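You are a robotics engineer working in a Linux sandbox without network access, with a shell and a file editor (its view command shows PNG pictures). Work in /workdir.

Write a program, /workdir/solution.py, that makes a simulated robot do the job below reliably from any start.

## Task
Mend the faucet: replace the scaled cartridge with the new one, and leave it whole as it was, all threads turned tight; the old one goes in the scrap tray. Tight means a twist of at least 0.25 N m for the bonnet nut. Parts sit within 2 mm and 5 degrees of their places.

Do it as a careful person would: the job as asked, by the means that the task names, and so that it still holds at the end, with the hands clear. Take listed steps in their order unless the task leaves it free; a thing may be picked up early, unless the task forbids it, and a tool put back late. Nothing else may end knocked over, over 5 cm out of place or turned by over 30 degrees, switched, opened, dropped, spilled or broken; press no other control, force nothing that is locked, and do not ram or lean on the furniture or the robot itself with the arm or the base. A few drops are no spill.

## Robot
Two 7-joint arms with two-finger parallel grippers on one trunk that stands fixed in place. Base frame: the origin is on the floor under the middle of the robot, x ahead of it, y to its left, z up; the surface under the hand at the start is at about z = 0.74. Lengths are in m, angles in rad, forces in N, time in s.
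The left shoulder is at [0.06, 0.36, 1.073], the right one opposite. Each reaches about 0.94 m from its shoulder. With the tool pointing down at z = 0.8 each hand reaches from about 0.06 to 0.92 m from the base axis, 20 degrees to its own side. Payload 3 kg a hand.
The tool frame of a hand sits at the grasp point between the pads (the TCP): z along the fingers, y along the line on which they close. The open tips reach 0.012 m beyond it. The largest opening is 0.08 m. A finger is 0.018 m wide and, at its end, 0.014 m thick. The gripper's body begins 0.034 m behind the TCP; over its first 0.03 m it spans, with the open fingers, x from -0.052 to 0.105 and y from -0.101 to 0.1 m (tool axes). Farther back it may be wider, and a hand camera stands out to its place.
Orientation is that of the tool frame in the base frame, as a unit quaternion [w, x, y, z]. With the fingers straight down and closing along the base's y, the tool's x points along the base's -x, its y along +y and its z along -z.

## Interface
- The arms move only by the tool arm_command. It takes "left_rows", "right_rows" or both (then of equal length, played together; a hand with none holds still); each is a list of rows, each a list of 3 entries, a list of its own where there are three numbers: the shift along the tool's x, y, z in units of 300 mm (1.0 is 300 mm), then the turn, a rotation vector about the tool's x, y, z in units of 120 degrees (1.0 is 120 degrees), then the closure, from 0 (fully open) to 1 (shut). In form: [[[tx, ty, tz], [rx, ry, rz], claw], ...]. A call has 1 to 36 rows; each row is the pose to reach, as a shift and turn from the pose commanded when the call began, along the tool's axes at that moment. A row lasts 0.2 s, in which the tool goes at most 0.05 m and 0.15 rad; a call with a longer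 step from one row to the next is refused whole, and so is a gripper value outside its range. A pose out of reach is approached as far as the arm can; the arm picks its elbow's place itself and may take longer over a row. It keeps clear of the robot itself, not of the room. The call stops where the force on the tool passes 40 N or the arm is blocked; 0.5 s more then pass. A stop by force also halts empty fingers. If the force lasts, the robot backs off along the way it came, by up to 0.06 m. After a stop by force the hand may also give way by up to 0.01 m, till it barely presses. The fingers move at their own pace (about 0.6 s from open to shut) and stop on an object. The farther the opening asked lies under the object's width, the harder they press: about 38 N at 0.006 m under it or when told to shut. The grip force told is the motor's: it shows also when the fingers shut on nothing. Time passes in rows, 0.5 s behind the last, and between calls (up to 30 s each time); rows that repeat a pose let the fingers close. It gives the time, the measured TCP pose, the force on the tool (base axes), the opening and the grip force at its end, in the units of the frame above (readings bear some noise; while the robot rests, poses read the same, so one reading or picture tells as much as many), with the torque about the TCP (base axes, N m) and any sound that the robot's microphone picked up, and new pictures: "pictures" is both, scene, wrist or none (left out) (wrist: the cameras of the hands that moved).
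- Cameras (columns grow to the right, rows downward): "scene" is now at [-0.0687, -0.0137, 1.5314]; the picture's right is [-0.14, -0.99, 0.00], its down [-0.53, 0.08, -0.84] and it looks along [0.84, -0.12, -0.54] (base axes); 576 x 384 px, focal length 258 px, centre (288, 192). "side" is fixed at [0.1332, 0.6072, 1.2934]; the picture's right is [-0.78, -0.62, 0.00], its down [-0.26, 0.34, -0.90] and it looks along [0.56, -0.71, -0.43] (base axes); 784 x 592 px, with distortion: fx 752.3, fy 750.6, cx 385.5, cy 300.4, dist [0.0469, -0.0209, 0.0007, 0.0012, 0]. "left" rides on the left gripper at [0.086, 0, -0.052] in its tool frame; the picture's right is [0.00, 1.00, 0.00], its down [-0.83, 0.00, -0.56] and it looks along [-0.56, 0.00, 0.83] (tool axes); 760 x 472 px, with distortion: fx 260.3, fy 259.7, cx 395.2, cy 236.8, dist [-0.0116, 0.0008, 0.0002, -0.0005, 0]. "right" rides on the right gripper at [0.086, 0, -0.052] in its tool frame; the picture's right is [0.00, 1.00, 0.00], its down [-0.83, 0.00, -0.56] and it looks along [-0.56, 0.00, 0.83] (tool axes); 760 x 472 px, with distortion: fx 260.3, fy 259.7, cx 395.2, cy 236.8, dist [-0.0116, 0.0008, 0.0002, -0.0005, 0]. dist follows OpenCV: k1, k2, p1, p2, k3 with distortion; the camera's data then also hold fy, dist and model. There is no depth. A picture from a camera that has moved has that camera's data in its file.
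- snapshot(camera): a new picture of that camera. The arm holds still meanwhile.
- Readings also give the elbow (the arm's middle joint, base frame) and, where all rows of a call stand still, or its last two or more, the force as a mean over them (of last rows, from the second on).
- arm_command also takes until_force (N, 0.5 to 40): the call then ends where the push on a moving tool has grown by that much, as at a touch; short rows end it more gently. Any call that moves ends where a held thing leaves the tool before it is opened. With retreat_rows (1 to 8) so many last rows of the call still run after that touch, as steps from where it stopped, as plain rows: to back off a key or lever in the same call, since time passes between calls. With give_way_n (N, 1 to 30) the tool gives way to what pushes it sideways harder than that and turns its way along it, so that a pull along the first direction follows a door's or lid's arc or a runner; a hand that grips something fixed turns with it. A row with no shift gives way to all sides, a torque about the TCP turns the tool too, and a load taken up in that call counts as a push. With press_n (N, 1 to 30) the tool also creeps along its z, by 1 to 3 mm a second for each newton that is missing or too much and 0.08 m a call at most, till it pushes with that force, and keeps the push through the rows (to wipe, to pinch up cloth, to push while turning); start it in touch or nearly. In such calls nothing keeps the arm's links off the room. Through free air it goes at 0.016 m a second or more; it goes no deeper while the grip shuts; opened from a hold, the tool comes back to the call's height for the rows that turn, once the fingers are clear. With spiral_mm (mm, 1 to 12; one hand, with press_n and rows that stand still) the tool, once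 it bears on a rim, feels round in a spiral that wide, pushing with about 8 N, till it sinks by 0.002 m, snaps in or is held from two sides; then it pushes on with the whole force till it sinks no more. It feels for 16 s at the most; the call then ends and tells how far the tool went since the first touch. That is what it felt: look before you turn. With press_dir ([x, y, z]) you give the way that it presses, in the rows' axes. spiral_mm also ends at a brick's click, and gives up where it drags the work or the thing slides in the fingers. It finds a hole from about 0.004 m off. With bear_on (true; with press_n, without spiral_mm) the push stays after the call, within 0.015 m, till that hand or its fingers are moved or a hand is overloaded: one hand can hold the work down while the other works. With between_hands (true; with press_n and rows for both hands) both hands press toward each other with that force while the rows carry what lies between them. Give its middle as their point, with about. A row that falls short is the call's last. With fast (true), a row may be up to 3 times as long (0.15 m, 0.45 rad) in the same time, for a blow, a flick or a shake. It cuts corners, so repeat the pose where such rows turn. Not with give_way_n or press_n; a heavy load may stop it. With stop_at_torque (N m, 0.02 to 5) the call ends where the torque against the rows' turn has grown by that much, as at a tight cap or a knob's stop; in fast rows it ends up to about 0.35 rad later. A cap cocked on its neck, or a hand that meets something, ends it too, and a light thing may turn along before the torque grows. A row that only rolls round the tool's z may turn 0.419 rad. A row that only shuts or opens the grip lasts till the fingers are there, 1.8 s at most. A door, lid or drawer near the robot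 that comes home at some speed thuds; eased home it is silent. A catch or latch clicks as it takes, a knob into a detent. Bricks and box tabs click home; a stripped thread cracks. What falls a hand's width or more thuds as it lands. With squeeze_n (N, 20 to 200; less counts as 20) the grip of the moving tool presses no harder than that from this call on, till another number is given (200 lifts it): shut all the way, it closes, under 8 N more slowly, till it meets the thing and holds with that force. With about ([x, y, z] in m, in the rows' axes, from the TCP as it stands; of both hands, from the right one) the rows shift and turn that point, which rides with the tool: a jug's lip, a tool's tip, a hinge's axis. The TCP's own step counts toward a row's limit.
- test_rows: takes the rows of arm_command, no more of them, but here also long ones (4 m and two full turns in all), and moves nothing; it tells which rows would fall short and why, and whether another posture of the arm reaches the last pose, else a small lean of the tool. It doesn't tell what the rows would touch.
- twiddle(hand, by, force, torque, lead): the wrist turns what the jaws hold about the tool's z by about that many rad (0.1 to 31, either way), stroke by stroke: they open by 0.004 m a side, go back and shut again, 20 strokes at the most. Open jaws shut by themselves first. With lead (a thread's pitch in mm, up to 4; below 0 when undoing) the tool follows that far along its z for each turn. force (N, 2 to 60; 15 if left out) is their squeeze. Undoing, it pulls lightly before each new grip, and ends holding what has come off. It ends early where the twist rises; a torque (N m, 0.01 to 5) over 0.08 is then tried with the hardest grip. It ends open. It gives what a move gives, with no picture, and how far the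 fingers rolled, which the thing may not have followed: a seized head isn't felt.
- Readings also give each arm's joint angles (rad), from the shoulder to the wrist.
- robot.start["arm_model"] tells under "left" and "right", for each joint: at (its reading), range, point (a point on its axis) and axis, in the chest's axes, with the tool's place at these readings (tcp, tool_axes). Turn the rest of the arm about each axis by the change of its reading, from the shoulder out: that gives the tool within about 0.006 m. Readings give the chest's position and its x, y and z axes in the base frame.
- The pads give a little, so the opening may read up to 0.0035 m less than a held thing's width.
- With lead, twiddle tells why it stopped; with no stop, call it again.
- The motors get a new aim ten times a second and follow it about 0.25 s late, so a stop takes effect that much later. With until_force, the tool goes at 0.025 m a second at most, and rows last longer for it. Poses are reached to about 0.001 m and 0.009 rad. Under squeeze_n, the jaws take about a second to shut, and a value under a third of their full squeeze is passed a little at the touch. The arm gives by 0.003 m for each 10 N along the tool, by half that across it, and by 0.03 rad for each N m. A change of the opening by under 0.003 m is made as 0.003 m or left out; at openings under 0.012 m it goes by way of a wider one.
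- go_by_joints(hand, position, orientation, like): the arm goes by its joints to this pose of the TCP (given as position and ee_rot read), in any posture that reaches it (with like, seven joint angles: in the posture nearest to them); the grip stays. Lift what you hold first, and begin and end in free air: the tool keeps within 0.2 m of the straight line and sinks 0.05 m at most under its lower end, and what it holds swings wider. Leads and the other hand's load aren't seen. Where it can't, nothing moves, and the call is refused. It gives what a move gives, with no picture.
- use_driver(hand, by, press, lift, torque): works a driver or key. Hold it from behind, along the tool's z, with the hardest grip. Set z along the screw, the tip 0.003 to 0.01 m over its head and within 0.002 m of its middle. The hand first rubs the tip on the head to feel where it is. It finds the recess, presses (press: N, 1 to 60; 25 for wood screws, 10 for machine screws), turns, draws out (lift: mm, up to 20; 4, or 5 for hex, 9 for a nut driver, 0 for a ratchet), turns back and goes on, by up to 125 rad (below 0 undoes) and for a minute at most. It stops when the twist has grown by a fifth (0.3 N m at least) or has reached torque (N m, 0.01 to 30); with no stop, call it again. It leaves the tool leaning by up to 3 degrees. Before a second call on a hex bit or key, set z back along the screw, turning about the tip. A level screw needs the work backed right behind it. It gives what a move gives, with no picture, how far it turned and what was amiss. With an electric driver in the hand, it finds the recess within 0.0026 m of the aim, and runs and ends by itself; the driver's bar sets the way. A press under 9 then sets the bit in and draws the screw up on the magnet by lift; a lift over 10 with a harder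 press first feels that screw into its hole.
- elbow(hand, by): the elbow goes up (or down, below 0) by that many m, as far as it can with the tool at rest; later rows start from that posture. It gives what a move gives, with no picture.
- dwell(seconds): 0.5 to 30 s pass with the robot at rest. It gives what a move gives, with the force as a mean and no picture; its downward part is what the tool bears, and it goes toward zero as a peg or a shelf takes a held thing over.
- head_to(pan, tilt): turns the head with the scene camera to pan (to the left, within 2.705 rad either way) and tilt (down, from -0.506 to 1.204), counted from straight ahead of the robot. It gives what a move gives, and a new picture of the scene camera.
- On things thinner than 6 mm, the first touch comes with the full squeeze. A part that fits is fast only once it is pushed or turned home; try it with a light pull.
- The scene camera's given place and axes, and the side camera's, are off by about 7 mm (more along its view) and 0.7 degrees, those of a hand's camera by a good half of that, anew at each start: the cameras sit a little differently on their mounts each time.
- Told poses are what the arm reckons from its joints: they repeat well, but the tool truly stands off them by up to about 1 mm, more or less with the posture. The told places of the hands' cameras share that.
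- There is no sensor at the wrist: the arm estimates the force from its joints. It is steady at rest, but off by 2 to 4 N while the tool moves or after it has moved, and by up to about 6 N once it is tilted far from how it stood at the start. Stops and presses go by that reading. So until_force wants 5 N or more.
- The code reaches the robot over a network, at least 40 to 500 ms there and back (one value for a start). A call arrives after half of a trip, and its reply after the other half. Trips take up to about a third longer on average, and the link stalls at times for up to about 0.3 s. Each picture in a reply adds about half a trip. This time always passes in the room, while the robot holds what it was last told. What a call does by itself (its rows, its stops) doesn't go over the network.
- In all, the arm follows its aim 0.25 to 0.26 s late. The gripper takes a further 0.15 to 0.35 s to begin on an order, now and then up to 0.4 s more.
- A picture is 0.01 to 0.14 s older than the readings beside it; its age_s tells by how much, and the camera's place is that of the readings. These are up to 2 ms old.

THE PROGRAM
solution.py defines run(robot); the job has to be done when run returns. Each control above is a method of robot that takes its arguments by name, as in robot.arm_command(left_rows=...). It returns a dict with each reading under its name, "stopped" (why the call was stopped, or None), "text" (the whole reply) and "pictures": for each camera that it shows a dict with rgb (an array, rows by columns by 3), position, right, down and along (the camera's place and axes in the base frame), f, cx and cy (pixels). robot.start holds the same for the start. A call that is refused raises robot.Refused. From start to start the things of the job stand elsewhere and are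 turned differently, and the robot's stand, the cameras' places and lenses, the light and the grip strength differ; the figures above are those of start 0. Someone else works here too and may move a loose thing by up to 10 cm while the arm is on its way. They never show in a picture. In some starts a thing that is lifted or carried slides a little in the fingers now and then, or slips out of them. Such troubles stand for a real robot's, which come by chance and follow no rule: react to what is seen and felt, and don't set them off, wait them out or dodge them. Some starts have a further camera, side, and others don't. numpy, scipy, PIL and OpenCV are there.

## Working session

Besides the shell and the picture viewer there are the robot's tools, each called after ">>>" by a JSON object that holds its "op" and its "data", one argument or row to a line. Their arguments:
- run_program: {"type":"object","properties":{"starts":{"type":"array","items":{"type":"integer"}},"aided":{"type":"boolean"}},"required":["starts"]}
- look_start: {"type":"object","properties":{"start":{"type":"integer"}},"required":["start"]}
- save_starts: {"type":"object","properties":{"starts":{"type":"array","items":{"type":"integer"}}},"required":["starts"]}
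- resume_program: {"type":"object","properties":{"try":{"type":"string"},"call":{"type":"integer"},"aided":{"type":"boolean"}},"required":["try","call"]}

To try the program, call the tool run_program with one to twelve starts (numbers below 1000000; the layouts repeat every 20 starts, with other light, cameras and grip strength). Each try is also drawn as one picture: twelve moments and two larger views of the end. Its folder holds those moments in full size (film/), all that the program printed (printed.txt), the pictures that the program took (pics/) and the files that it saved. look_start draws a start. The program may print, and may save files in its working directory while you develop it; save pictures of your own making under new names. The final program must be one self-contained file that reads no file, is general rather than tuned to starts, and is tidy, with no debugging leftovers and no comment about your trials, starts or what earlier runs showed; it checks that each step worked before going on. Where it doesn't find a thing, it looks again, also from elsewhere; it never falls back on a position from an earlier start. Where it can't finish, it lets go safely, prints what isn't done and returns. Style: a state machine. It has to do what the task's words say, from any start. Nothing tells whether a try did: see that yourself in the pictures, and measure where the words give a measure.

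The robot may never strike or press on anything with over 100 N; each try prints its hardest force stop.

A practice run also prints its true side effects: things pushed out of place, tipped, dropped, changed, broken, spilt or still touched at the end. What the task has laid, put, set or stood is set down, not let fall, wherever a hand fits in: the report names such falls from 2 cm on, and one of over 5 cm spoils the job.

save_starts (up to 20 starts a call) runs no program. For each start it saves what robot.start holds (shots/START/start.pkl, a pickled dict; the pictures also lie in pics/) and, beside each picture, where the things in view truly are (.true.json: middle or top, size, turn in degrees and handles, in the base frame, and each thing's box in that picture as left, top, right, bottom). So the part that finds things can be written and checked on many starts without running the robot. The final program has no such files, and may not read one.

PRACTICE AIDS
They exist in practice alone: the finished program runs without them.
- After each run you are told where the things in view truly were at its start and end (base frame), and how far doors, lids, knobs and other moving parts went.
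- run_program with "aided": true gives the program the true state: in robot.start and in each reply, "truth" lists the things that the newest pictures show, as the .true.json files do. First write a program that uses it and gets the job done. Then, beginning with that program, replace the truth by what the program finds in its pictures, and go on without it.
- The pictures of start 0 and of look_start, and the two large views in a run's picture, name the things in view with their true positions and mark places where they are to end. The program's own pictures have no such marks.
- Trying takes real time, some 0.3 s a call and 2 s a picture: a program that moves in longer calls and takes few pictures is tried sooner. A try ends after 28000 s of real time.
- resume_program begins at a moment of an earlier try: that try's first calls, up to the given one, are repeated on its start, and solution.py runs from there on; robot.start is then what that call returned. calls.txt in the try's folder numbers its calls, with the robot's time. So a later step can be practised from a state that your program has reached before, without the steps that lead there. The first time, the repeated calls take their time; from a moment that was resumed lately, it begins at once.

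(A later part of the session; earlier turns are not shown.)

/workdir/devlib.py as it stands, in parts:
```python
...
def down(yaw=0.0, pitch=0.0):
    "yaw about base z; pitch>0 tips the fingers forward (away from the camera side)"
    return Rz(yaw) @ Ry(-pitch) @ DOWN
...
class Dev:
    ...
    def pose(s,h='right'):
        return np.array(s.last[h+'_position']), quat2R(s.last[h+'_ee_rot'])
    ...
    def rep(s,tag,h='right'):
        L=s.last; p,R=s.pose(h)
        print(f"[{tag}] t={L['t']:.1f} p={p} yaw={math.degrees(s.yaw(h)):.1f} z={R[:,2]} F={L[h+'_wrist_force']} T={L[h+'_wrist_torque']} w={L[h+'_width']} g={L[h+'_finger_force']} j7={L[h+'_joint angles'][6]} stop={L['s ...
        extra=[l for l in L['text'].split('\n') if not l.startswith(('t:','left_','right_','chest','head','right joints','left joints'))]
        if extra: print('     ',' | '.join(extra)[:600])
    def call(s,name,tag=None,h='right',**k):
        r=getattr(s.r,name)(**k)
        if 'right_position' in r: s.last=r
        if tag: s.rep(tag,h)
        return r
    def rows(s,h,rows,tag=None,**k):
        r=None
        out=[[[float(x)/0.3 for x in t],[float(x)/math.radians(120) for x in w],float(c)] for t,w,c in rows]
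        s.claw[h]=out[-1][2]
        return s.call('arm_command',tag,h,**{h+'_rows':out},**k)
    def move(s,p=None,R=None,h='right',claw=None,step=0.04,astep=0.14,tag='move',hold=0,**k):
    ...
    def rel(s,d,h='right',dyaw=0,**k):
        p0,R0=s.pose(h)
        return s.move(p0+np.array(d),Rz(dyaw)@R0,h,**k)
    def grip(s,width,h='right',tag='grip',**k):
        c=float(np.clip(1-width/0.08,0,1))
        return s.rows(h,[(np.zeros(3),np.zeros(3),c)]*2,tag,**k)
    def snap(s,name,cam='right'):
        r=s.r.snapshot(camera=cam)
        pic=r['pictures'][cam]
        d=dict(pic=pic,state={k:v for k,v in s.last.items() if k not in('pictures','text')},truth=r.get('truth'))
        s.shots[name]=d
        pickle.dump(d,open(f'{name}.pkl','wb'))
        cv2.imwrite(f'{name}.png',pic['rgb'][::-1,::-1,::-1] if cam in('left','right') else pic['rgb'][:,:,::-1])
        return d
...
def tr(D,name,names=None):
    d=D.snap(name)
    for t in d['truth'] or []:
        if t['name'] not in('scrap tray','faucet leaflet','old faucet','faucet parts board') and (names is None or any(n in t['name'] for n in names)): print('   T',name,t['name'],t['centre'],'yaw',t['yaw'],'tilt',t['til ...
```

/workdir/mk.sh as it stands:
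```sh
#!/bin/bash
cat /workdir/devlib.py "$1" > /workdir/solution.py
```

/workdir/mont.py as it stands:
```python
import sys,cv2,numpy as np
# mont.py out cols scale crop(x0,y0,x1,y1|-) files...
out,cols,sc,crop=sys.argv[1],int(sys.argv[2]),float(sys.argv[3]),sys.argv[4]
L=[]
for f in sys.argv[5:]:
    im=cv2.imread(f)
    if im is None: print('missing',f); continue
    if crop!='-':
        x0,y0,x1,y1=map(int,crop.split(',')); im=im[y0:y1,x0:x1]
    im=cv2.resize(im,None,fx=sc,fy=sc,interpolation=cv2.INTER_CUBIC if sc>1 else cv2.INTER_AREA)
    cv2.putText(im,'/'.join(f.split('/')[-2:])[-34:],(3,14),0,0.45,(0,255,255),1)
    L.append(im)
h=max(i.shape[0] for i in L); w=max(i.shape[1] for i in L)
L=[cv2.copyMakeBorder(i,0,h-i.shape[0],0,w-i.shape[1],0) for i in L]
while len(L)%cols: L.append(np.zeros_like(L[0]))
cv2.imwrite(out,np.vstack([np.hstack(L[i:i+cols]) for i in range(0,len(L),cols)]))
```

```bash
cd /workdir; df -h . | tail -1; du -sh runs
cat > ex/base.py <<'EOF'
class Fail(Exception): pass
class B(Dev):
    n=0
    def see(s,tag,name=None,h='right'):
        r=s.r.snapshot(camera=h); pic=r['pictures'][h]; s.n+=1
        T={t['name']:t for t in r['truth'] if 'centre' in t}
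        pickle.dump(dict(pic={k:v for k,v in pic.items() if k!='rgb'},jpg=cv2.imencode('.png',pic['rgb'][:,:,::-1])[1],state={k:v for k,v in s.last.items() if k not in('pictures','text','truth')},truth=T,hand=h),open(f'{s.n:03d}_{tag}.pkl','wb'))
        for k,t in T.items():
            o=s.known.get(k)
            if o is not None and k!=s.held and np.linalg.norm(np.subtract(o['centre'],t['centre']))>0.004: print('!! MOVED',k,o['centre'],o['yaw'],'->',t['centre'],t['yaw'],t['tilt'],'t',s.last['t'],tag)
            s.known[k]=t
        if s.held and s.held in T:
            p,R=s.pose(h); t=T[s.held]
            print('   held',tag,s.held,np.round(1000*R.T@(np.array(t['centre'])-p),1),'relyaw',round((t['yaw']-math.degrees(s.yaw(h))+180)%360-180),'tilt',t['tilt'],'w',s.last[h+'_width'],'g',s.last[h+'_finger_force'],'t',s.last['t'])
        return T.get(name)
    def go(s,p,yaw,h='right',**k):
        y0=s.yaw(h)
        if y0<-2.0: y0+=2*math.pi
        if abs(yaw-y0)>2.8: s.move(None,down((yaw+y0)/2),h,tag=None)
        r=s.move(p,down(yaw),h,tag=None,**k)
        if r['stopped'] and 'until_force' not in k:
            s.rep('!! STOP',h); s.see('stop',h=h); s.call('dwell',seconds=2); s.see('stop2',h=h); s.r.snapshot(camera='side'); raise Fail()
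        return r
def axis(t):
    c=np.array(t['centre']); a=math.radians(t['yaw'])
    if 'handle' in t['name']: c[:2]-=0.0265*np.array([math.cos(a+math.pi),math.sin(a+math.pi)])
    if 'cartridge' in t['name']: c[:2]-=0.0013*np.array([math.cos(a-math.pi/2),math.sin(a-math.pi/2)])
    return c[:2],t['foot_top_z'][0]
def run(robot):
    D=B(robot); D.known={t['name']:t for t in robot.start['truth'] if 'centre' in t}; D.held=None
    try: job(D)
    except Fail: print('FAILED')
def job(D):
    z=np.zeros(3); Y=math.pi/2
    D.go([0.45,0.42,1.1],0,'left')
    D.go([0.62,-0.1,1.05],0); D.see('over')
    F,_=axis(D.known['trim dome']); F=list(F)
    def pick(name,yaw,dz,h='right',op=0.08):
        for k in range(3):
            c,z0=axis(D.known[name])
            if name=='new cartridge':
                yaw=math.radians((D.known[name]['yaw']+90+45)%90-45)
            D.go(list(c)+[0.95],yaw,h,claw=1-op/0.08); 
            D.go(list(c)+[max(z0+dz+0.05,0.83)],yaw,h); t=D.see('hover',name,h)
            if t and np.linalg.norm(axis(t)[0]-c)<0.003: break
        D.go(list(c)+[z0+dz],yaw,h,step=0.02); D.see('pre',name,h)
        D.grip(0,h,tag=None); D.held=name; D.see('grip',name,h)
        if D.last[h+'_width']<0.004: print('!! EMPTY'); raise Fail()
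        if z0>0.8:
            p=D.pose(h)[0]; D.go(p+[0,0,0.016],yaw,h,step=0.001); print('   pull',name,'heard' in D.last['text'],D.last[h+'_wrist_force'])
        D.go(list(c)+[0.91+dz],yaw,h,step=0.02); D.see('lift',name,h)
        return yaw
    def put(P,yaw,dz,h='right',zt=0.74):
        D.go(list(P)+[0.91+dz],yaw,h); D.see('carry',h=h)
        D.go(list(P)+[zt+dz+0.012],yaw,h); D.see('low',h=h)
        D.go(list(P)+[zt+dz-0.01],yaw,h,until_force=6,step=0.005)
        D.grip(0.08,h,tag=None); D.go(list(P)+[zt+dz+0.06],yaw,h); D.see('put',h=h); D.held=None
        D.go(list(P)+[0.95],yaw,h)
    def fit(name,yaw,dz,zs,press):
        D.go(F+[0.91+dz],yaw); D.see('carry')
        D.go(F+[zs+dz+0.025],yaw); D.see('low')
        D.go(F+[zs+dz-0.005],yaw,until_force=6,step=0.005); t=D.see('touch',name)
        if D.pose()[0][2]>zs+dz+0.004: D.rows('right',[(z,z,1)]*10,'spiral',press_n=10,spiral_mm=3)
        if press: D.rows('right',[(z,z,1)]*10,'press',press_n=press)
    for k,(dx,dy,dz,yw,pt) in enumerate([(0,0,1.0,0,0),(0,0,0.95,0,0),(0.04,0,0.96,-0.8,0),(-0.03,0,0.97,0.8,0.3),(0,0,0.97,2.4,0)]):
        D.move([F[0]+dx,F[1]+dy,dz],down(yw,pt),tag=None); D.see('cal')
    P=[[F[0]-0.19,F[1]-0.02],[F[0]-0.19,F[1]-0.14],[F[0]-0.19,F[1]-0.26]]
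    pick('faucet handle',Y,0.013); put(P[0],Y,0.013)
    pick('trim dome',0,0.029); put(P[1],0,0.029)
    D.go(F+[0.92],0); D.see('nut'); D.go(F+[0.861],0,step=0.02)
    r=D.call('twiddle','tw',hand='right',by=-31,force=40,lead=-1.5)
    if not r['stopped']: r=D.call('twiddle','tw',hand='right',by=-10,force=40,lead=-1.5)
    if not r['stopped']: D.see('nut'); raise Fail()
    D.grip(0,tag=None); D.held='bonnet nut'; D.see('grip')
    D.rel([0,0,0.065],step=0.02,tag=None); D.go(F+[0.935],0); D.see('lift'); put(P[2],0,0.025)
    D.go([0.5,-0.42,1.05],0); D.see('rest')
    D.go(F+[1.0],0,'left'); D.see('over',h='left')
    pick('scaled cartridge',0,0.061,'left',0.04)
    D.go([0.65,0.25,1.0],0,'left'); D.see('tray',h='left')
    put(D.known['scrap tray']['centre'][:2],0,0.061,'left',0.744)
    D.go([0.45,0.42,1.1],0,'left')
    if D.known['new cartridge']['tilt']>5:
        c=D.known['new cartridge']['centre']
        D.go([c[0],c[1],0.95],0); D.see('lying'); D.go([c[0]-0.02,c[1]-0.03,0.92],0.5); D.see('lying');raise Fail()
    yw=pick('new cartridge',0,0.061,op=0.04)
    yw=(yw-math.radians(D.known['new cartridge']['yaw']+90)+1.0)%(2*math.pi)-1.0
    if yw>4: yw-=2*math.pi
    fit('new cartridge',yw,0.061,0.825,0); D.grip(0.05,tag=None); D.go(F+[0.95],yw); D.see('put'); D.held=None
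    pick('bonnet nut',0,0.025); fit('bonnet nut',0,0.025,0.842,0)
    for k in range(3):
        r=D.call('twiddle','tw',hand='right',by=28,force=25,lead=1.5,torque=0.45)
        if r['stopped']: break
    D.see('tight'); D.held=None; D.move(F+[0.95],tag=None,claw=0)
    pick('trim dome',0,0.029); fit('trim dome',0,0.029,0.832,28); D.grip(0.08,tag=None); D.go(F+[0.95],0); D.see('put'); D.held=None
    pick('faucet handle',math.radians(D.known['faucet handle']['yaw']+180),0.013); fit('faucet handle',Y,0.013,0.875,28); D.grip(0.08,tag=None); D.go(F+[0.98],Y); D.see('put')
    print('DONE')
EOF
./mk.sh ex/base.py
```

```text
/dev/vda        252G  1.7G   80G   3% /
192M	runs
```

>>> {"op": "run_program", "data": {
  "starts": [1,2,3,4],
  "aided": true
}}

```text
start 1: the program ran to its end; ended at 191 s after 57 calls; force stops 0; side effects: none; picture: runs/013_start1/film.png
truly, at the start (base frame, m): new cartridge middle [0.589, -0.226, 0.785], turned 111.0 degrees; trim dome middle [0.682, -0.099, 0.852], turned -90.0 degrees; faucet handle middle [0.682, -0.073, 0.891], turned -90.0 degrees; scaled cartridge middle [0.681, -0.099, 0.858], turned -90.0 degrees; scrap tray top [0.679, 0.244, 0.744], turned -106.0 degrees; scrap tray middle [0.679, 0.244, 0.755], turned -106.0 degrees; faucet parts board middle [0.693, -0.317, 0.746], turned -85.0 degrees; old faucet middle [0.682, -0.05, 0.797], turned -90.0 degrees
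truly, at the end (base frame, m): new cartridge middle [0.589, -0.226, 0.785], turned 111.0 degrees; bonnet nut middle [0.682, -0.099, 0.855], turned -176.0 degrees; trim dome middle [0.493, -0.239, 0.759], turned -90.0 degrees; faucet handle middle [0.492, -0.092, 0.756], turned -90.0 degrees; scaled cartridge middle [0.68, -0.099, 0.858], turned -90.0 degrees; scrap tray top [0.679, 0.244, 0.744], turned -106.0 degrees; old faucet middle [0.682, -0.05, 0.797], turned -90.0 degrees; faucet parts board middle [0.693, -0.317, 0.746], turned -85.0 degrees; faucet leaflet middle [0.969, -0.329, 0.873], turned -93.0 degrees; scrap tray middle [0.679, 0.244, 0.755], turned -106.0 degrees
   held grip faucet handle [-26.2  -0.9  -2.7] relyaw 180 tilt 0 w 0.0418 g 30.0 t 22.1
   pull faucet handle True [1.6, -0.2, -1.8]
   held lift faucet handle [-26.1  -0.8  -2.9] relyaw 179 tilt 1 w 0.0418 g 30.1 t 27.2
   held carry faucet handle [-27.1  -0.6  -3.6] relyaw -180 tilt 0 w 0.0418 g 30.0 t 29.8
   held low faucet handle [-26.8  -0.6  -2.4] relyaw -180 tilt 0 w 0.0418 g 29.8 t 32.3
   held put faucet handle [-27.3   0.5  57.2] relyaw -180 tilt 0 w 0.08 g 0.0 t 36.6
   held grip trim dome [-0.  -0.5  9.3] relyaw -90 tilt 0 w 0.0549 g 30.1 t 46.5
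   pull trim dome True [-0.4, -1.1, -1.5]
   held lift trim dome [-0.5 -0.3  9.7] relyaw -90 tilt 0 w 0.0549 g 30.0 t 52.2
   held carry trim dome [-0.2 -0.4  8.5] relyaw -90 tilt 0 w 0.0549 g 29.8 t 54.4
   held low trim dome [ 0.3 -0.   9.8] relyaw -90 tilt 0 w 0.0549 g 29.4 t 56.2
   held put trim dome [-1.4  1.  69.3] relyaw -90 tilt 0 w 0.08 g 0.1 t 60.5
[tw] t=129.7 p=[ 0.6813 -0.0984  0.865 ] yaw=-119.5 z=[-0.0073  0.0166 -0.9998] F=[0.8, 0.2, -0.3] T=[-0.07, -0.07, -0.09] w=0.0735 g=0.0 j7=-3.398 stop=None
      fingers rolled: -13.631 | strokes: 6
[tw] t=190.9 p=[ 0.6814 -0.0987  0.8675] yaw=94.2 z=[-0.0249  0.0231 -0.9994] F=[0.6, 0.1, -0.9] T=[-0.03, -0.09, -0.06] w=0.0735 g=0.0 j7=-1.101 stop=None
      fingers rolled: -10.001 | strokes: 5
!! MOVED bonnet nut [0.682, -0.099, 0.849] -90.0 -> [0.682, -0.099, 0.855] -176.0 0 t 190.9 nut
FAILED

start 2: the program ran to its end; ended at 503 s after 177 calls; force stops 0; side effects: none; picture: runs/013_start2/film.png
truly, at the start (base frame, m): new cartridge middle [0.714, -0.203, 0.785], turned 70.0 degrees; trim dome middle [0.732, -0.049, 0.852], turned -90.0 degrees; faucet handle middle [0.732, -0.023, 0.891], turned -90.0 degrees; scrap tray top [0.798, 0.286, 0.744], turned -75.0 degrees
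truly, at the end (base frame, m): new cartridge middle [0.731, -0.049, 0.858], turned -91.0 degrees; trim dome middle [0.732, -0.049, 0.852], turned -89.0 degrees; faucet handle middle [0.732, -0.023, 0.891], turned -91.0 degrees; scaled cartridge middle [0.796, 0.287, 0.777], turned -90.0 degrees; scrap tray top [0.798, 0.286, 0.744], turned -75.0 degrees; old faucet middle [0.732, 0.0, 0.797], turned -90.0 degrees; faucet parts board middle [0.745, -0.276, 0.746], turned -98.0 degrees; faucet leaflet middle [1.027, -0.264, 0.873], turned -89.0 degrees; scrap tray middle [0.798, 0.286, 0.755], turned -75.0 degrees
ut [-0.4  0.5 10.4] relyaw 84 tilt 2 w 0.0483 g 30.6 t 303.9
[spiral] t=308.5 p=[ 0.7318 -0.0496  0.8661] yaw=-0.2 z=[-0.006  0.    -1.   ] F=[-0.2, 0.6, 1.8] T=[0.11, 0.17, 0.21] w=0.0483 g=30.9 j7=0.48 stop=stopped in row 10 (right hand): it sank and bears again, or is held from two sides; the commanded pose is now the measured one
      the right tool went since the first touch: [-0.0009, -0.0004, -0.0049] | stopped in row 10 (right hand): it sank and bears again, or is held from two sides; the commanded pose is now the measured one
[tw] t=375.4 p=[ 0.7324 -0.05    0.8648] yaw=-81.0 z=[-0.0015  0.0013 -1.    ] F=[0.2, 0.5, 0.1] T=[-0.01, 0.2, 0.24] w=0.0729 g=0.1 j7=1.754 stop=None
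      fingers rolled: 17.104 | strokes: 6
[tw] t=449.8 p=[ 0.7339 -0.0496  0.8659] yaw=-164.5 z=[-0.0037 -0.0025 -1.    ] F=[0.1, 1.4, -0.8] T=[-0.15, 0.13, -0.06] w=0.0722 g=0.1 j7=-2.719 stop=the twist at the wrist rose to the torque asked for
      fingers rolled: 10.542 | strokes: 8 | stopped: the twist at the wrist rose to the torque asked for
   held tight bonnet nut [-1.6 -1.1 16.9] relyaw -117 tilt 0 w 0.0722 g 0.1 t 449.8
   held grip trim dome [0.  1.4 9.4] relyaw -89 tilt 0 w 0.0549 g 31.7 t 463.5
   held lift trim dome [-0.2  0.4  9.8] relyaw -89 tilt 0 w 0.0549 g 31.9 t 466.2
   held carry trim dome [ 0.3  0.1 10.7] relyaw -89 tilt 0 w 0.0549 g 32.7 t 468.4
   held low trim dome [-0.   1.   8.3] relyaw -89 tilt 1 w 0.0549 g 31.7 t 469.7
   held touch trim dome [0.6 0.3 9.6] relyaw -89 tilt 1 w 0.0549 g 32.2 t 472.0
[press] t=474.9 p=[ 0.7322 -0.0499  0.8608] yaw=-0.2 z=[ 0.012  -0.     -0.9999] F=[-14.4, -8.3, 28.5] T=[-0.22, 0.19, -0.05] w=0.0551 g=31.9 j7=0.504 stop=None
      heard: snap
   held put trim dome [-0.2 -0.2 82.5] relyaw -89 tilt 0 w 0.0801 g 0.0 t 478.5
   held grip faucet handle [-26.1   0.8  -2.2] relyaw 179 tilt 0 w 0.042 g 31.9 t 486.9
   held lift faucet handle [-25.9   0.6  -1.5] relyaw 179 tilt 0 w 0.042 g 31.5 t 489.6
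   held carry faucet handle [-26.    0.9  -2.6] relyaw 179 tilt 0 w 0.042 g 32.5 t 491.7
   held low faucet handle [-26.3   0.   -1.7] relyaw 179 tilt 0 w 0.042 g 31.9 t 492.9
   held touch faucet handle [-25.8   0.5  -1.8] relyaw 179 tilt 0 w 0.042 g 31.5 t 495.3
[press] t=498.2 p=[ 0.7329 -0.049   0.8889] yaw=90.0 z=[ 0.0042  0.0014 -1.    ] F=[-6.6, -3.5, 26.9] T=[-0.2, 0.21, 0.1] w=0.042 g=32.5 j7=-0.99 stop=None
      heard: snap
   held put faucet handle [-26.1  -1.4  72.2] relyaw 179 tilt 0 w 0.0801 g 0.0 t 502.4
DONE

start 3: the program crashed; ended at 191 s after 70 calls; force stops 0; side effects: faucet nut is still touched; picture: runs/013_start3/film.png
truly, at the start (base frame, m): new cartridge middle [0.716, -0.126, 0.759], turned -170.0 degrees; trim dome middle [0.632, -0.049, 0.852], turned -90.0 degrees; faucet handle middle [0.632, -0.023, 0.891], turned -90.0 degrees; scrap tray top [0.677, 0.289, 0.744], turned -76.0 degrees; scrap tray middle [0.677, 0.289, 0.755], turned -76.0 degrees; old faucet middle [0.632, 0.0, 0.797], turned -90.0 degrees; faucet parts board middle [0.663, -0.304, 0.746], turned -80.0 degrees
truly, at the end (base frame, m): new cartridge middle [0.716, -0.126, 0.759], turned -170.0 degrees; bonnet nut middle [0.629, -0.052, 0.923], turned -9.0 degrees; trim dome middle [0.442, -0.19, 0.759], turned -90.0 degrees; faucet handle middle [0.441, -0.042, 0.756], turned -90.0 degrees; scaled cartridge middle [0.631, -0.049, 0.858], turned -90.0 degrees; scrap tray top [0.677, 0.289, 0.744], turned -76.0 degrees; old faucet middle [0.632, 0.0, 0.797], turned -90.0 degrees; faucet parts board middle [0.663, -0.304, 0.746], turned -80.0 degrees; faucet leaflet middle [0.922, -0.25, 0.873], turned -90.0 degrees; scrap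 tray middle [0.677, 0.289, 0.755], turned -76.0 degrees
 -1.1]
   held lift faucet handle [-25.8  -0.2  -3.6] relyaw -180 tilt 0 w 0.0421 g 48.0 t 26.6
   held carry faucet handle [-26.3   0.1  -3.9] relyaw -180 tilt 0 w 0.0421 g 48.1 t 28.4
   held low faucet handle [-26.   -0.2  -3.4] relyaw 180 tilt 0 w 0.0421 g 47.6 t 29.9
   held put faucet handle [-27.1   1.4  56.3] relyaw -180 tilt 0 w 0.0801 g 0.1 t 33.9
   held grip trim dome [ 0.1 -1.1  9. ] relyaw -90 tilt 0 w 0.0556 g 48.0 t 42.4
   pull trim dome False [-0.7, 1.2, -0.7]
   held lift trim dome [ 0.5 -0.5  9.4] relyaw -90 tilt 0 w 0.0556 g 48.2 t 47.9
   held carry trim dome [ 0.5 -0.1  8.3] relyaw -90 tilt 0 w 0.0556 g 47.6 t 50.5
   held low trim dome [ 0.3 -0.9  8.9] relyaw -90 tilt 0 w 0.0556 g 47.9 t 52.1
   held put trim dome [ 0.2 -1.3 69.9] relyaw -90 tilt 0 w 0.0796 g 0.1 t 56.8
[tw] t=131.8 p=[ 0.6323 -0.0482  0.865 ] yaw=-110.1 z=[-0.0036 -0.0123 -0.9999] F=[-2.3, 0.3, -2.0] T=[-0.04, -0.19, 0.02] w=0.0731 g=0.1 j7=-3.416 stop=None
      fingers rolled: -16.93 | strokes: 6
[tw] t=181.2 p=[ 0.632  -0.0489  0.8725] yaw=-109.8 z=[-0.0041 -0.0151 -0.9999] F=[-0.9, -0.2, 0.4] T=[0.03, -0.01, -0.09] w=0.0471 g=36.9 j7=-3.444 stop=it has come off its thread and is still held
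      fingers rolled: -9.425 | strokes: 4 | stopped: it has come off its thread and is still held
   held grip bonnet nut [ 0.1  0.  12.3] relyaw 75 tilt 1 w 0.0471 g 47.9 t 182.2
   held lift bonnet nut [ 0.1 -0.2 12. ] relyaw 75 tilt 1 w 0.0471 g 47.6 t 185.1
   held carry bonnet nut [-0.1 -0.1 12. ] relyaw 75 tilt 1 w 0.0471 g 48.0 t 186.0
   held low bonnet nut [-0.1 -0.  12. ] relyaw 75 tilt 1 w 0.0471 g 47.7 t 186.9
Traceback (most recent call last):
  File "solution.py", line 104, in run
    try: job(D)
         ~~~^^^
  File "solution.py", line 148, in job
    D.rel([0,0,0.065],step=0.02,tag=None); D.go(F+[0.935],0); D.see('lift'); put(P[2],0,0.025)
                                                                             ~~~^^^^^^^^^^^^^^
  File "solution.py", line 129, in put
    D.go(list(P)+[zt+dz-0.01],yaw,h,until_force=6,step=0.005)
    ~~~~^^^^^^^^^^^^^^^^^^^^^^^^^^^^^^^^^^^^^^^^^^^^^^^^^^^^^
  File "solution.py", line 94, in go
    if r['stopped'] and 'until_force' not in k:
       ~^^^^^^^^^^^
TypeError: 'NoneType' object is not subscriptable

start 4: the program ran to its end; ended at 199 s after 57 calls; force stops 0; side effects: none; picture: runs/013_start4/film.png
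truly, at the start (base frame, m): new cartridge middle [0.882, -0.181, 0.785], turned -16.0 degrees; trim dome middle [0.732, 0.001, 0.852], turned -90.0 degrees; faucet handle middle [0.732, 0.027, 0.891], turned -90.0 degrees; scrap tray top [0.804, 0.313, 0.744], turned -84.0 degrees
truly, at the end (base frame, m): new cartridge middle [0.882, -0.181, 0.785], turned -16.0 degrees; bonnet nut middle [0.732, 0.001, 0.855], turned -176.0 degrees; trim dome middle [0.543, -0.137, 0.759], turned -89.0 degrees; faucet handle middle [0.542, 0.007, 0.756], turned -90.0 degrees; scaled cartridge middle [0.731, 0.001, 0.858], turned -90.0 degrees; scrap tray top [0.804, 0.313, 0.744], turned -84.0 degrees; old faucet middle [0.732, 0.05, 0.797], turned -90.0 degrees; faucet parts board middle [0.745, -0.228, 0.746], turned -98.0 degrees; scrap tray middle [0.804, 0.313, 0.755], turned -84.0 degrees; faucet leaflet middle [1.023, -0.216, 0.873], turned -88.0 degrees
   held grip faucet handle [-26.1  -0.2  -3.2] relyaw -180 tilt 0 w 0.042 g 41.2 t 25.4
   pull faucet handle True [-0.7, -0.5, -1.6]
   held lift faucet handle [-26.6  -0.1  -3.7] relyaw -180 tilt 0 w 0.042 g 40.7 t 31.1
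   held carry faucet handle [-27.1   0.2  -3.1] relyaw 180 tilt 0 w 0.042 g 40.7 t 34.1
   held low faucet handle [-27.2  -0.3  -2.6] relyaw -180 tilt 0 w 0.042 g 40.5 t 36.2
   held put faucet handle [-26.1   0.   56.2] relyaw -180 tilt 0 w 0.08 g 0.0 t 41.9
   held grip trim dome [-0.1  0.7  9.5] relyaw -90 tilt 0 w 0.0548 g 41.1 t 53.1
   pull trim dome True [-0.5, 0.3, -2.0]
   held lift trim dome [-0.2  0.5  9.2] relyaw -89 tilt 0 w 0.0548 g 41.1 t 59.4
   held carry trim dome [0.3 0.4 9.9] relyaw -90 tilt 0 w 0.0548 g 40.9 t 62.0
   held low trim dome [-0.4  1.4 10.2] relyaw -89 tilt 0 w 0.0548 g 40.5 t 64.0
   held put trim dome [-1.5  2.9 69.4] relyaw -89 tilt 0 w 0.0798 g 0.0 t 69.0
[tw] t=137.6 p=[0.7319 0.001  0.8643] yaw=-119.1 z=[-0.002   0.0034 -1.    ] F=[-1.0, 0.2, -1.1] T=[-0.37, -0.05, -0.05] w=0.0734 g=0.2 j7=-3.447 stop=None
      fingers rolled: -13.631 | strokes: 6
[tw] t=198.5 p=[0.7321 0.0001 0.8667] yaw=94.0 z=[-0.0214  0.0035 -0.9998] F=[-0.8, -0.7, -1.9] T=[-0.14, -0.13, 0.04] w=0.0736 g=0.1 j7=-1.054 stop=None
      fingers rolled: -10.001 | strokes: 5
!! MOVED bonnet nut [0.732, 0.001, 0.849] -90.0 -> [0.732, 0.001, 0.855] -176.0 0 t 198.5 nut
FAILED
```

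```bash
cd /workdir
cat > ex/e12.py <<'EOF'
def run(robot):
    D=Dev(robot); z=np.zeros(3)
    log=open('log.txt','w')
    r=robot.test_rows(right_rows=[[[-1.5,0,1],[0,0,0],0],[[-2.5,0,1],[0,0,0],0]]); print({k:v for k,v in r.items() if k!='pictures'},file=log)
    r=robot.test_rows(right_rows=[[[0,0,0.5],[0,0,0],0],[[0,0,0.5],[0,0,1.0],0]]); print({k:v for k,v in r.items() if k!='pictures'},file=log)
    r=robot.test_rows(right_rows=[[[0,0,0.5],[0,0,0],0],[[0,0,0.5],[0,0,-1.0],0]]); print({k:v for k,v in r.items() if k!='pictures'},file=log)
    D.move([0.78,-0.38,0.92],down(0,0),tag=None); tr(D,'l0',['new']); D.call('dwell',seconds=20); D.move([0.80,-0.38,0.86],down(0,0),tag=None); tr(D,'l1',['new'])
    D.move([0.80,-0.36,0.88],down(1.0,0),tag=None); tr(D,'l2',['new'])
    D.move([0.45,-0.3,0.95],down(0,0),tag=None)
    P=[0.45,-0.22]
    for yaw,pitch in [(0,0),(0,0.35),(0,0.5),(0,0.7),(0,-0.5),(0,-0.8),(0,-1.0),(0,-1.15),(0,-1.3)]:
        if pitch<0: P=[0.42,-0.52]
        D.move(P+[0.88],down(yaw,pitch),tag=None,claw=0.5)
        D.move(P+[0.83],down(yaw,pitch),tag=None)
        D.move(P+[0.74],down(yaw,pitch),tag=None,step=0.005,until_force=6)
        p,R=D.pose(); print(pitch,p,R[:,2],D.last['right_joint angles'],str(D.last['stopped'])[:50],file=log)
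        if pitch in(0.5,-1.15): D.snap(f's{pitch}','side')
        D.rel([0,0,0.1],tag=None)
EOF
./mk.sh ex/e12.py
```

```text
(no output)
```

>>> {"op": "run_program", "data": {
  "starts": [18],
  "aided": true
}}

```text
start 18: the program ran to its end; ended at 111 s after 49 calls; force stops 0; side effects: none; picture: runs/014_start18/film.png
truly, at the start (base frame, m): new cartridge middle [0.854, -0.384, 0.768], turned 89.0 degrees; trim dome middle [0.682, -0.099, 0.852], turned -90.0 degrees; faucet handle middle [0.682, -0.073, 0.891], turned -90.0 degrees; scrap tray top [0.704, 0.237, 0.744], turned -105.0 degrees; faucet parts board middle [0.683, -0.375, 0.746], turned -79.0 degrees; scrap tray middle [0.704, 0.237, 0.755], turned -105.0 degrees; old faucet middle [0.682, -0.05, 0.797], turned -90.0 degrees
truly, at the end (base frame, m): new cartridge middle [0.854, -0.384, 0.768], turned 89.0 degrees; trim dome middle [0.682, -0.099, 0.852], turned -90.0 degrees; faucet handle middle [0.682, -0.073, 0.891], turned -90.0 degrees; scrap tray top [0.704, 0.237, 0.744], turned -105.0 degrees; faucet parts board middle [0.683, -0.375, 0.746], turned -79.0 degrees; scrap tray middle [0.704, 0.237, 0.755], turned -105.0 degrees; old faucet middle [0.682, -0.05, 0.797], turned -90.0 degrees
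   T l0 new cartridge [0.854, -0.384, 0.768] yaw 89.0 tilt 66 [0.731, 0.804]
   T l1 new cartridge [0.854, -0.384, 0.768] yaw 89.0 tilt 66 [0.731, 0.804]
   T l2 new cartridge [0.854, -0.384, 0.768] yaw 89.0 tilt 66 [0.731, 0.804]
```

```bash
cd /workdir; cut -c1-700 runs/014_start18/log.txt; python3 mont.py v/b.png 3 0.8 - runs/014_start18/l?.png runs/014_start18/s*.png
```

```text
{'stopped': None, 'text': 'right hand would fall short: row 1, 2 (row 1: the arm is stretched; short by 0.179 m and 0.0 rad; no clear posture reaches the last pose from here)', 'right hand would fall short': 'row 1, 2 (row 1: the arm is stretched; short by 0.179 m and 0.0 rad; no clear posture reaches the last pose from here)', 'truth': [{'name': 'new cartridge', 'centre': [0.854, -0.384, 0.768], 'size': [0.035, 0.038, 0.066], 'yaw': 89.0, 'tilt': 66, 'foot_top_z': [0.731, 0.804]}, {'name': 'trim dome', 'centre': [0.682, -0.099, 0.852], 'size': [0.056, 0.056, 0.039], 'yaw': -90.0, 'tilt': 0, 'foot_top_z': [0.832, 0.871]}, {'name': 'faucet handle', 'centre': [0.682, -0.073, 0.891], 'size': [0
{'stopped': None, 'text': 'every row is in reach', 'every row is in reach': '', 'truth': [{'name': 'new cartridge', 'centre': [0.854, -0.384, 0.768], 'size': [0.035, 0.038, 0.066], 'yaw': 89.0, 'tilt': 66, 'foot_top_z': [0.731, 0.804]}, {'name': 'trim dome', 'centre': [0.682, -0.099, 0.852], 'size': [0.056, 0.056, 0.039], 'yaw': -90.0, 'tilt': 0, 'foot_top_z': [0.832, 0.871]}, {'name': 'faucet handle', 'centre': [0.682, -0.073, 0.891], 'size': [0.095, 0.042, 0.032], 'yaw': -90.0, 'tilt': 0, 'foot_top_z': [0.875, 0.907]}, {'name': 'scrap tray', 'top': [0.704, 0.237, 0.744], 'size': [0.104, 0.144], 'yaw': -105.0}, {'name': 'faucet parts board', 'centre': [0.683, -0.375, 0.746], 'size': [0.21, 
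{'stopped': None, 'text': 'every row is in reach', 'every row is in reach': '', 'truth': [{'name': 'new cartridge', 'centre': [0.854, -0.384, 0.768], 'size': [0.035, 0.038, 0.066], 'yaw': 89.0, 'tilt': 66, 'foot_top_z': [0.731, 0.804]}, {'name': 'trim dome', 'centre': [0.682, -0.099, 0.852], 'size': [0.056, 0.056, 0.039], 'yaw': -90.0, 'tilt': 0, 'foot_top_z': [0.832, 0.871]}, {'name': 'faucet handle', 'centre': [0.682, -0.073, 0.891], 'size': [0.095, 0.042, 0.032], 'yaw': -90.0, 'tilt': 0, 'foot_top_z': [0.875, 0.907]}, {'name': 'scrap tray', 'top': [0.704, 0.237, 0.744], 'size': [0.104, 0.144], 'yaw': -105.0}, {'name': 'faucet parts board', 'centre': [0.683, -0.375, 0.746], 'size': [0.21, 
0 [ 0.4504 -0.2204  0.7521] [-0.004  0.    -1.   ] [0.171, 0.41, 0.105, 2.611, -0.309, 0.133, 0.574] stopped in row 19 (right hand): the force on the t
0.35 [ 0.4496 -0.22    0.7544] [ 0.3426  0.     -0.9395] [-0.511, 0.553, 0.658, 2.512, -2.08, 0.382, 2.061] stopped in row 17 (right hand): the force on the t
0.5 [ 0.4502 -0.2198  0.7552] [ 0.477   0.0014 -0.8789] [-1.056, 0.993, 1.082, 2.628, -2.323, 0.894, 1.895] stopped in row 18 (right hand): the force on the t
0.7 [ 0.4497 -0.2197  0.7642] [ 0.6446 -0.0031 -0.7645] [-1.194, 1.203, 1.103, 2.728, -2.634, 1.15, 1.888] stopped in row 16 (right hand): the force on the t
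-0.5 [ 0.4205 -0.5203  0.755 ] [-0.4787 -0.0014 -0.878 ] [-1.59, 1.133, 1.162, 2.271, -1.203, 1.431, 0.463] stopped in row 18 (right hand): the force on the t
-0.8 [ 0.4207 -0.52    0.7548] [-0.7181  0.     -0.6959] [-1.37, 1.161, 1.075, 2.051, -1.019, 1.686, 0.419] stopped in row 18 (right hand): the force on the t
-1.0 [ 0.42   -0.52    0.7597] [-0.8433  0.0025 -0.5375] [-1.234, 1.187, 1.005, 1.899, -0.913, 1.862, 0.389] stopped in row 17 (right hand): the force on the t
-1.15 [ 0.4202 -0.52    0.769 ] [-0.913   0.0039 -0.408 ] [-1.138, 1.206, 0.953, 1.787, -0.838, 1.995, 0.379] stopped in row 15 (right hand): the force on the t
-1.3 [ 0.4201 -0.5202  0.7776] [-0.9635 -0.0028 -0.2677] [-1.049, 1.236, 0.901, 1.681, -0.78, 2.133, 0.361] stopped in row 12 (right hand): the force on the t
```

View /workdir/v/b.png

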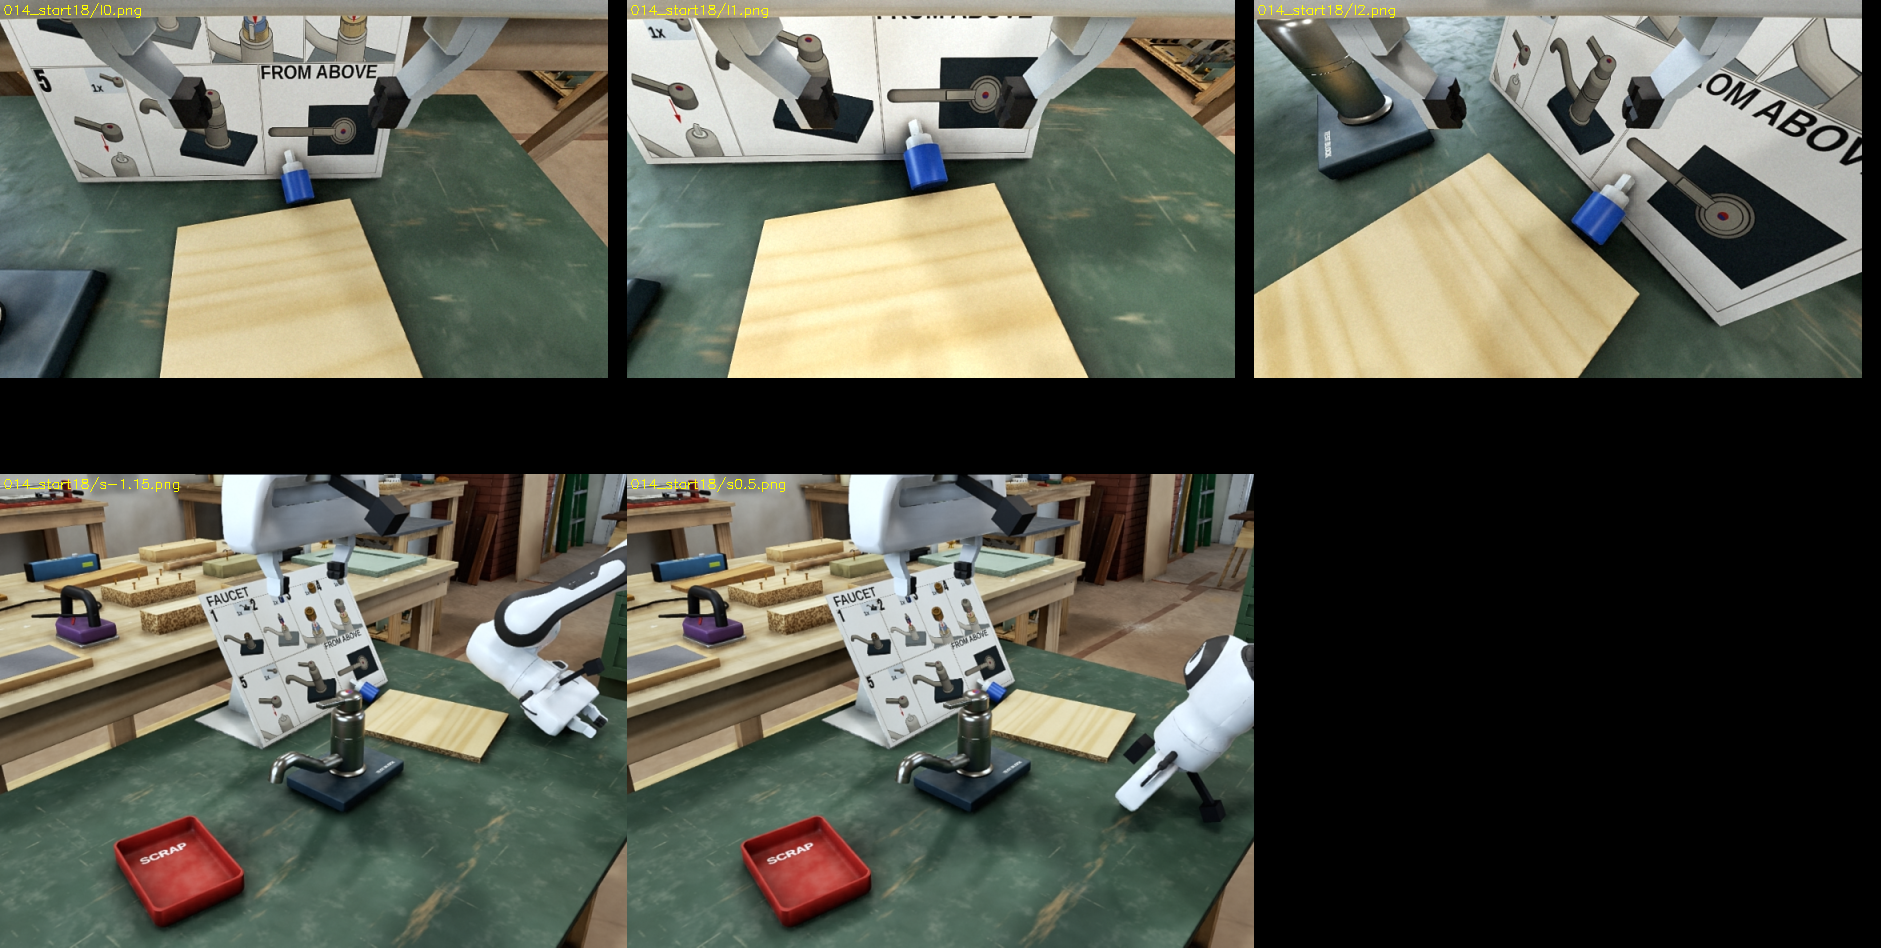

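```bash
cd /workdir
python3 - <<'EOF'
s=open('/workdir/ex/base.py').read()
s=s.replace("""        y0=s.yaw(h)
        if y0<-2.0: y0+=2*math.pi
""","""        y0=s.yaw(h); g=0.4-s.last[h+'_joint angles'][6]*(1 if h=='right' else -1)
        y0+=2*math.pi*round((g-y0)/(2*math.pi))
""")
s=s.replace("""    r=D.call('twiddle','tw',hand='right',by=-31,force=40,lead=-1.5)
    if not r['stopped']: r=D.call('twiddle','tw',hand='right',by=-10,force=40,lead=-1.5)
""","""    for k in range(4):
        r=D.call('twiddle','tw',hand='right',by=-31,force=40,lead=-1.5)
        if r['stopped']: break
""")
s=s.replace("class Fail(","""LOG=open('log.txt','w')
import builtins
def print(*a):
    builtins.print(*a,file=LOG,flush=True)
    if str(a[0]).startswith(('!!','[!!','DONE','FAILED')): builtins.print(' '.join(map(str,a))[:260])
class Fail(""")
s=s.replace("    n=0\n","""    n=0
    def call(s,name,tag=None,h='right',**k):
        r=Dev.call(s,name,tag,h,**k)
        if 'heard' in r['text'] and not tag: print('   sound',r.get('heard'),r['t'])
        return r
""")
s=s.replace("""            print('   held',tag""","""            o=1000*R.T@(np.array(t['centre'])-p)
            if tag=='grip': s.o=o
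            elif tag in('lift','carry','low') and (np.linalg.norm(o-s.o)>2.5 or t['tilt']>2): print('!! SLID',tag,s.held,np.round(o-s.o,1),t['tilt']); s.o=o
            print('   held',tag""")
open('/workdir/ex/base.py','w').write(s)
EOF
./mk.sh ex/base.py
```

```text
(no output)
```

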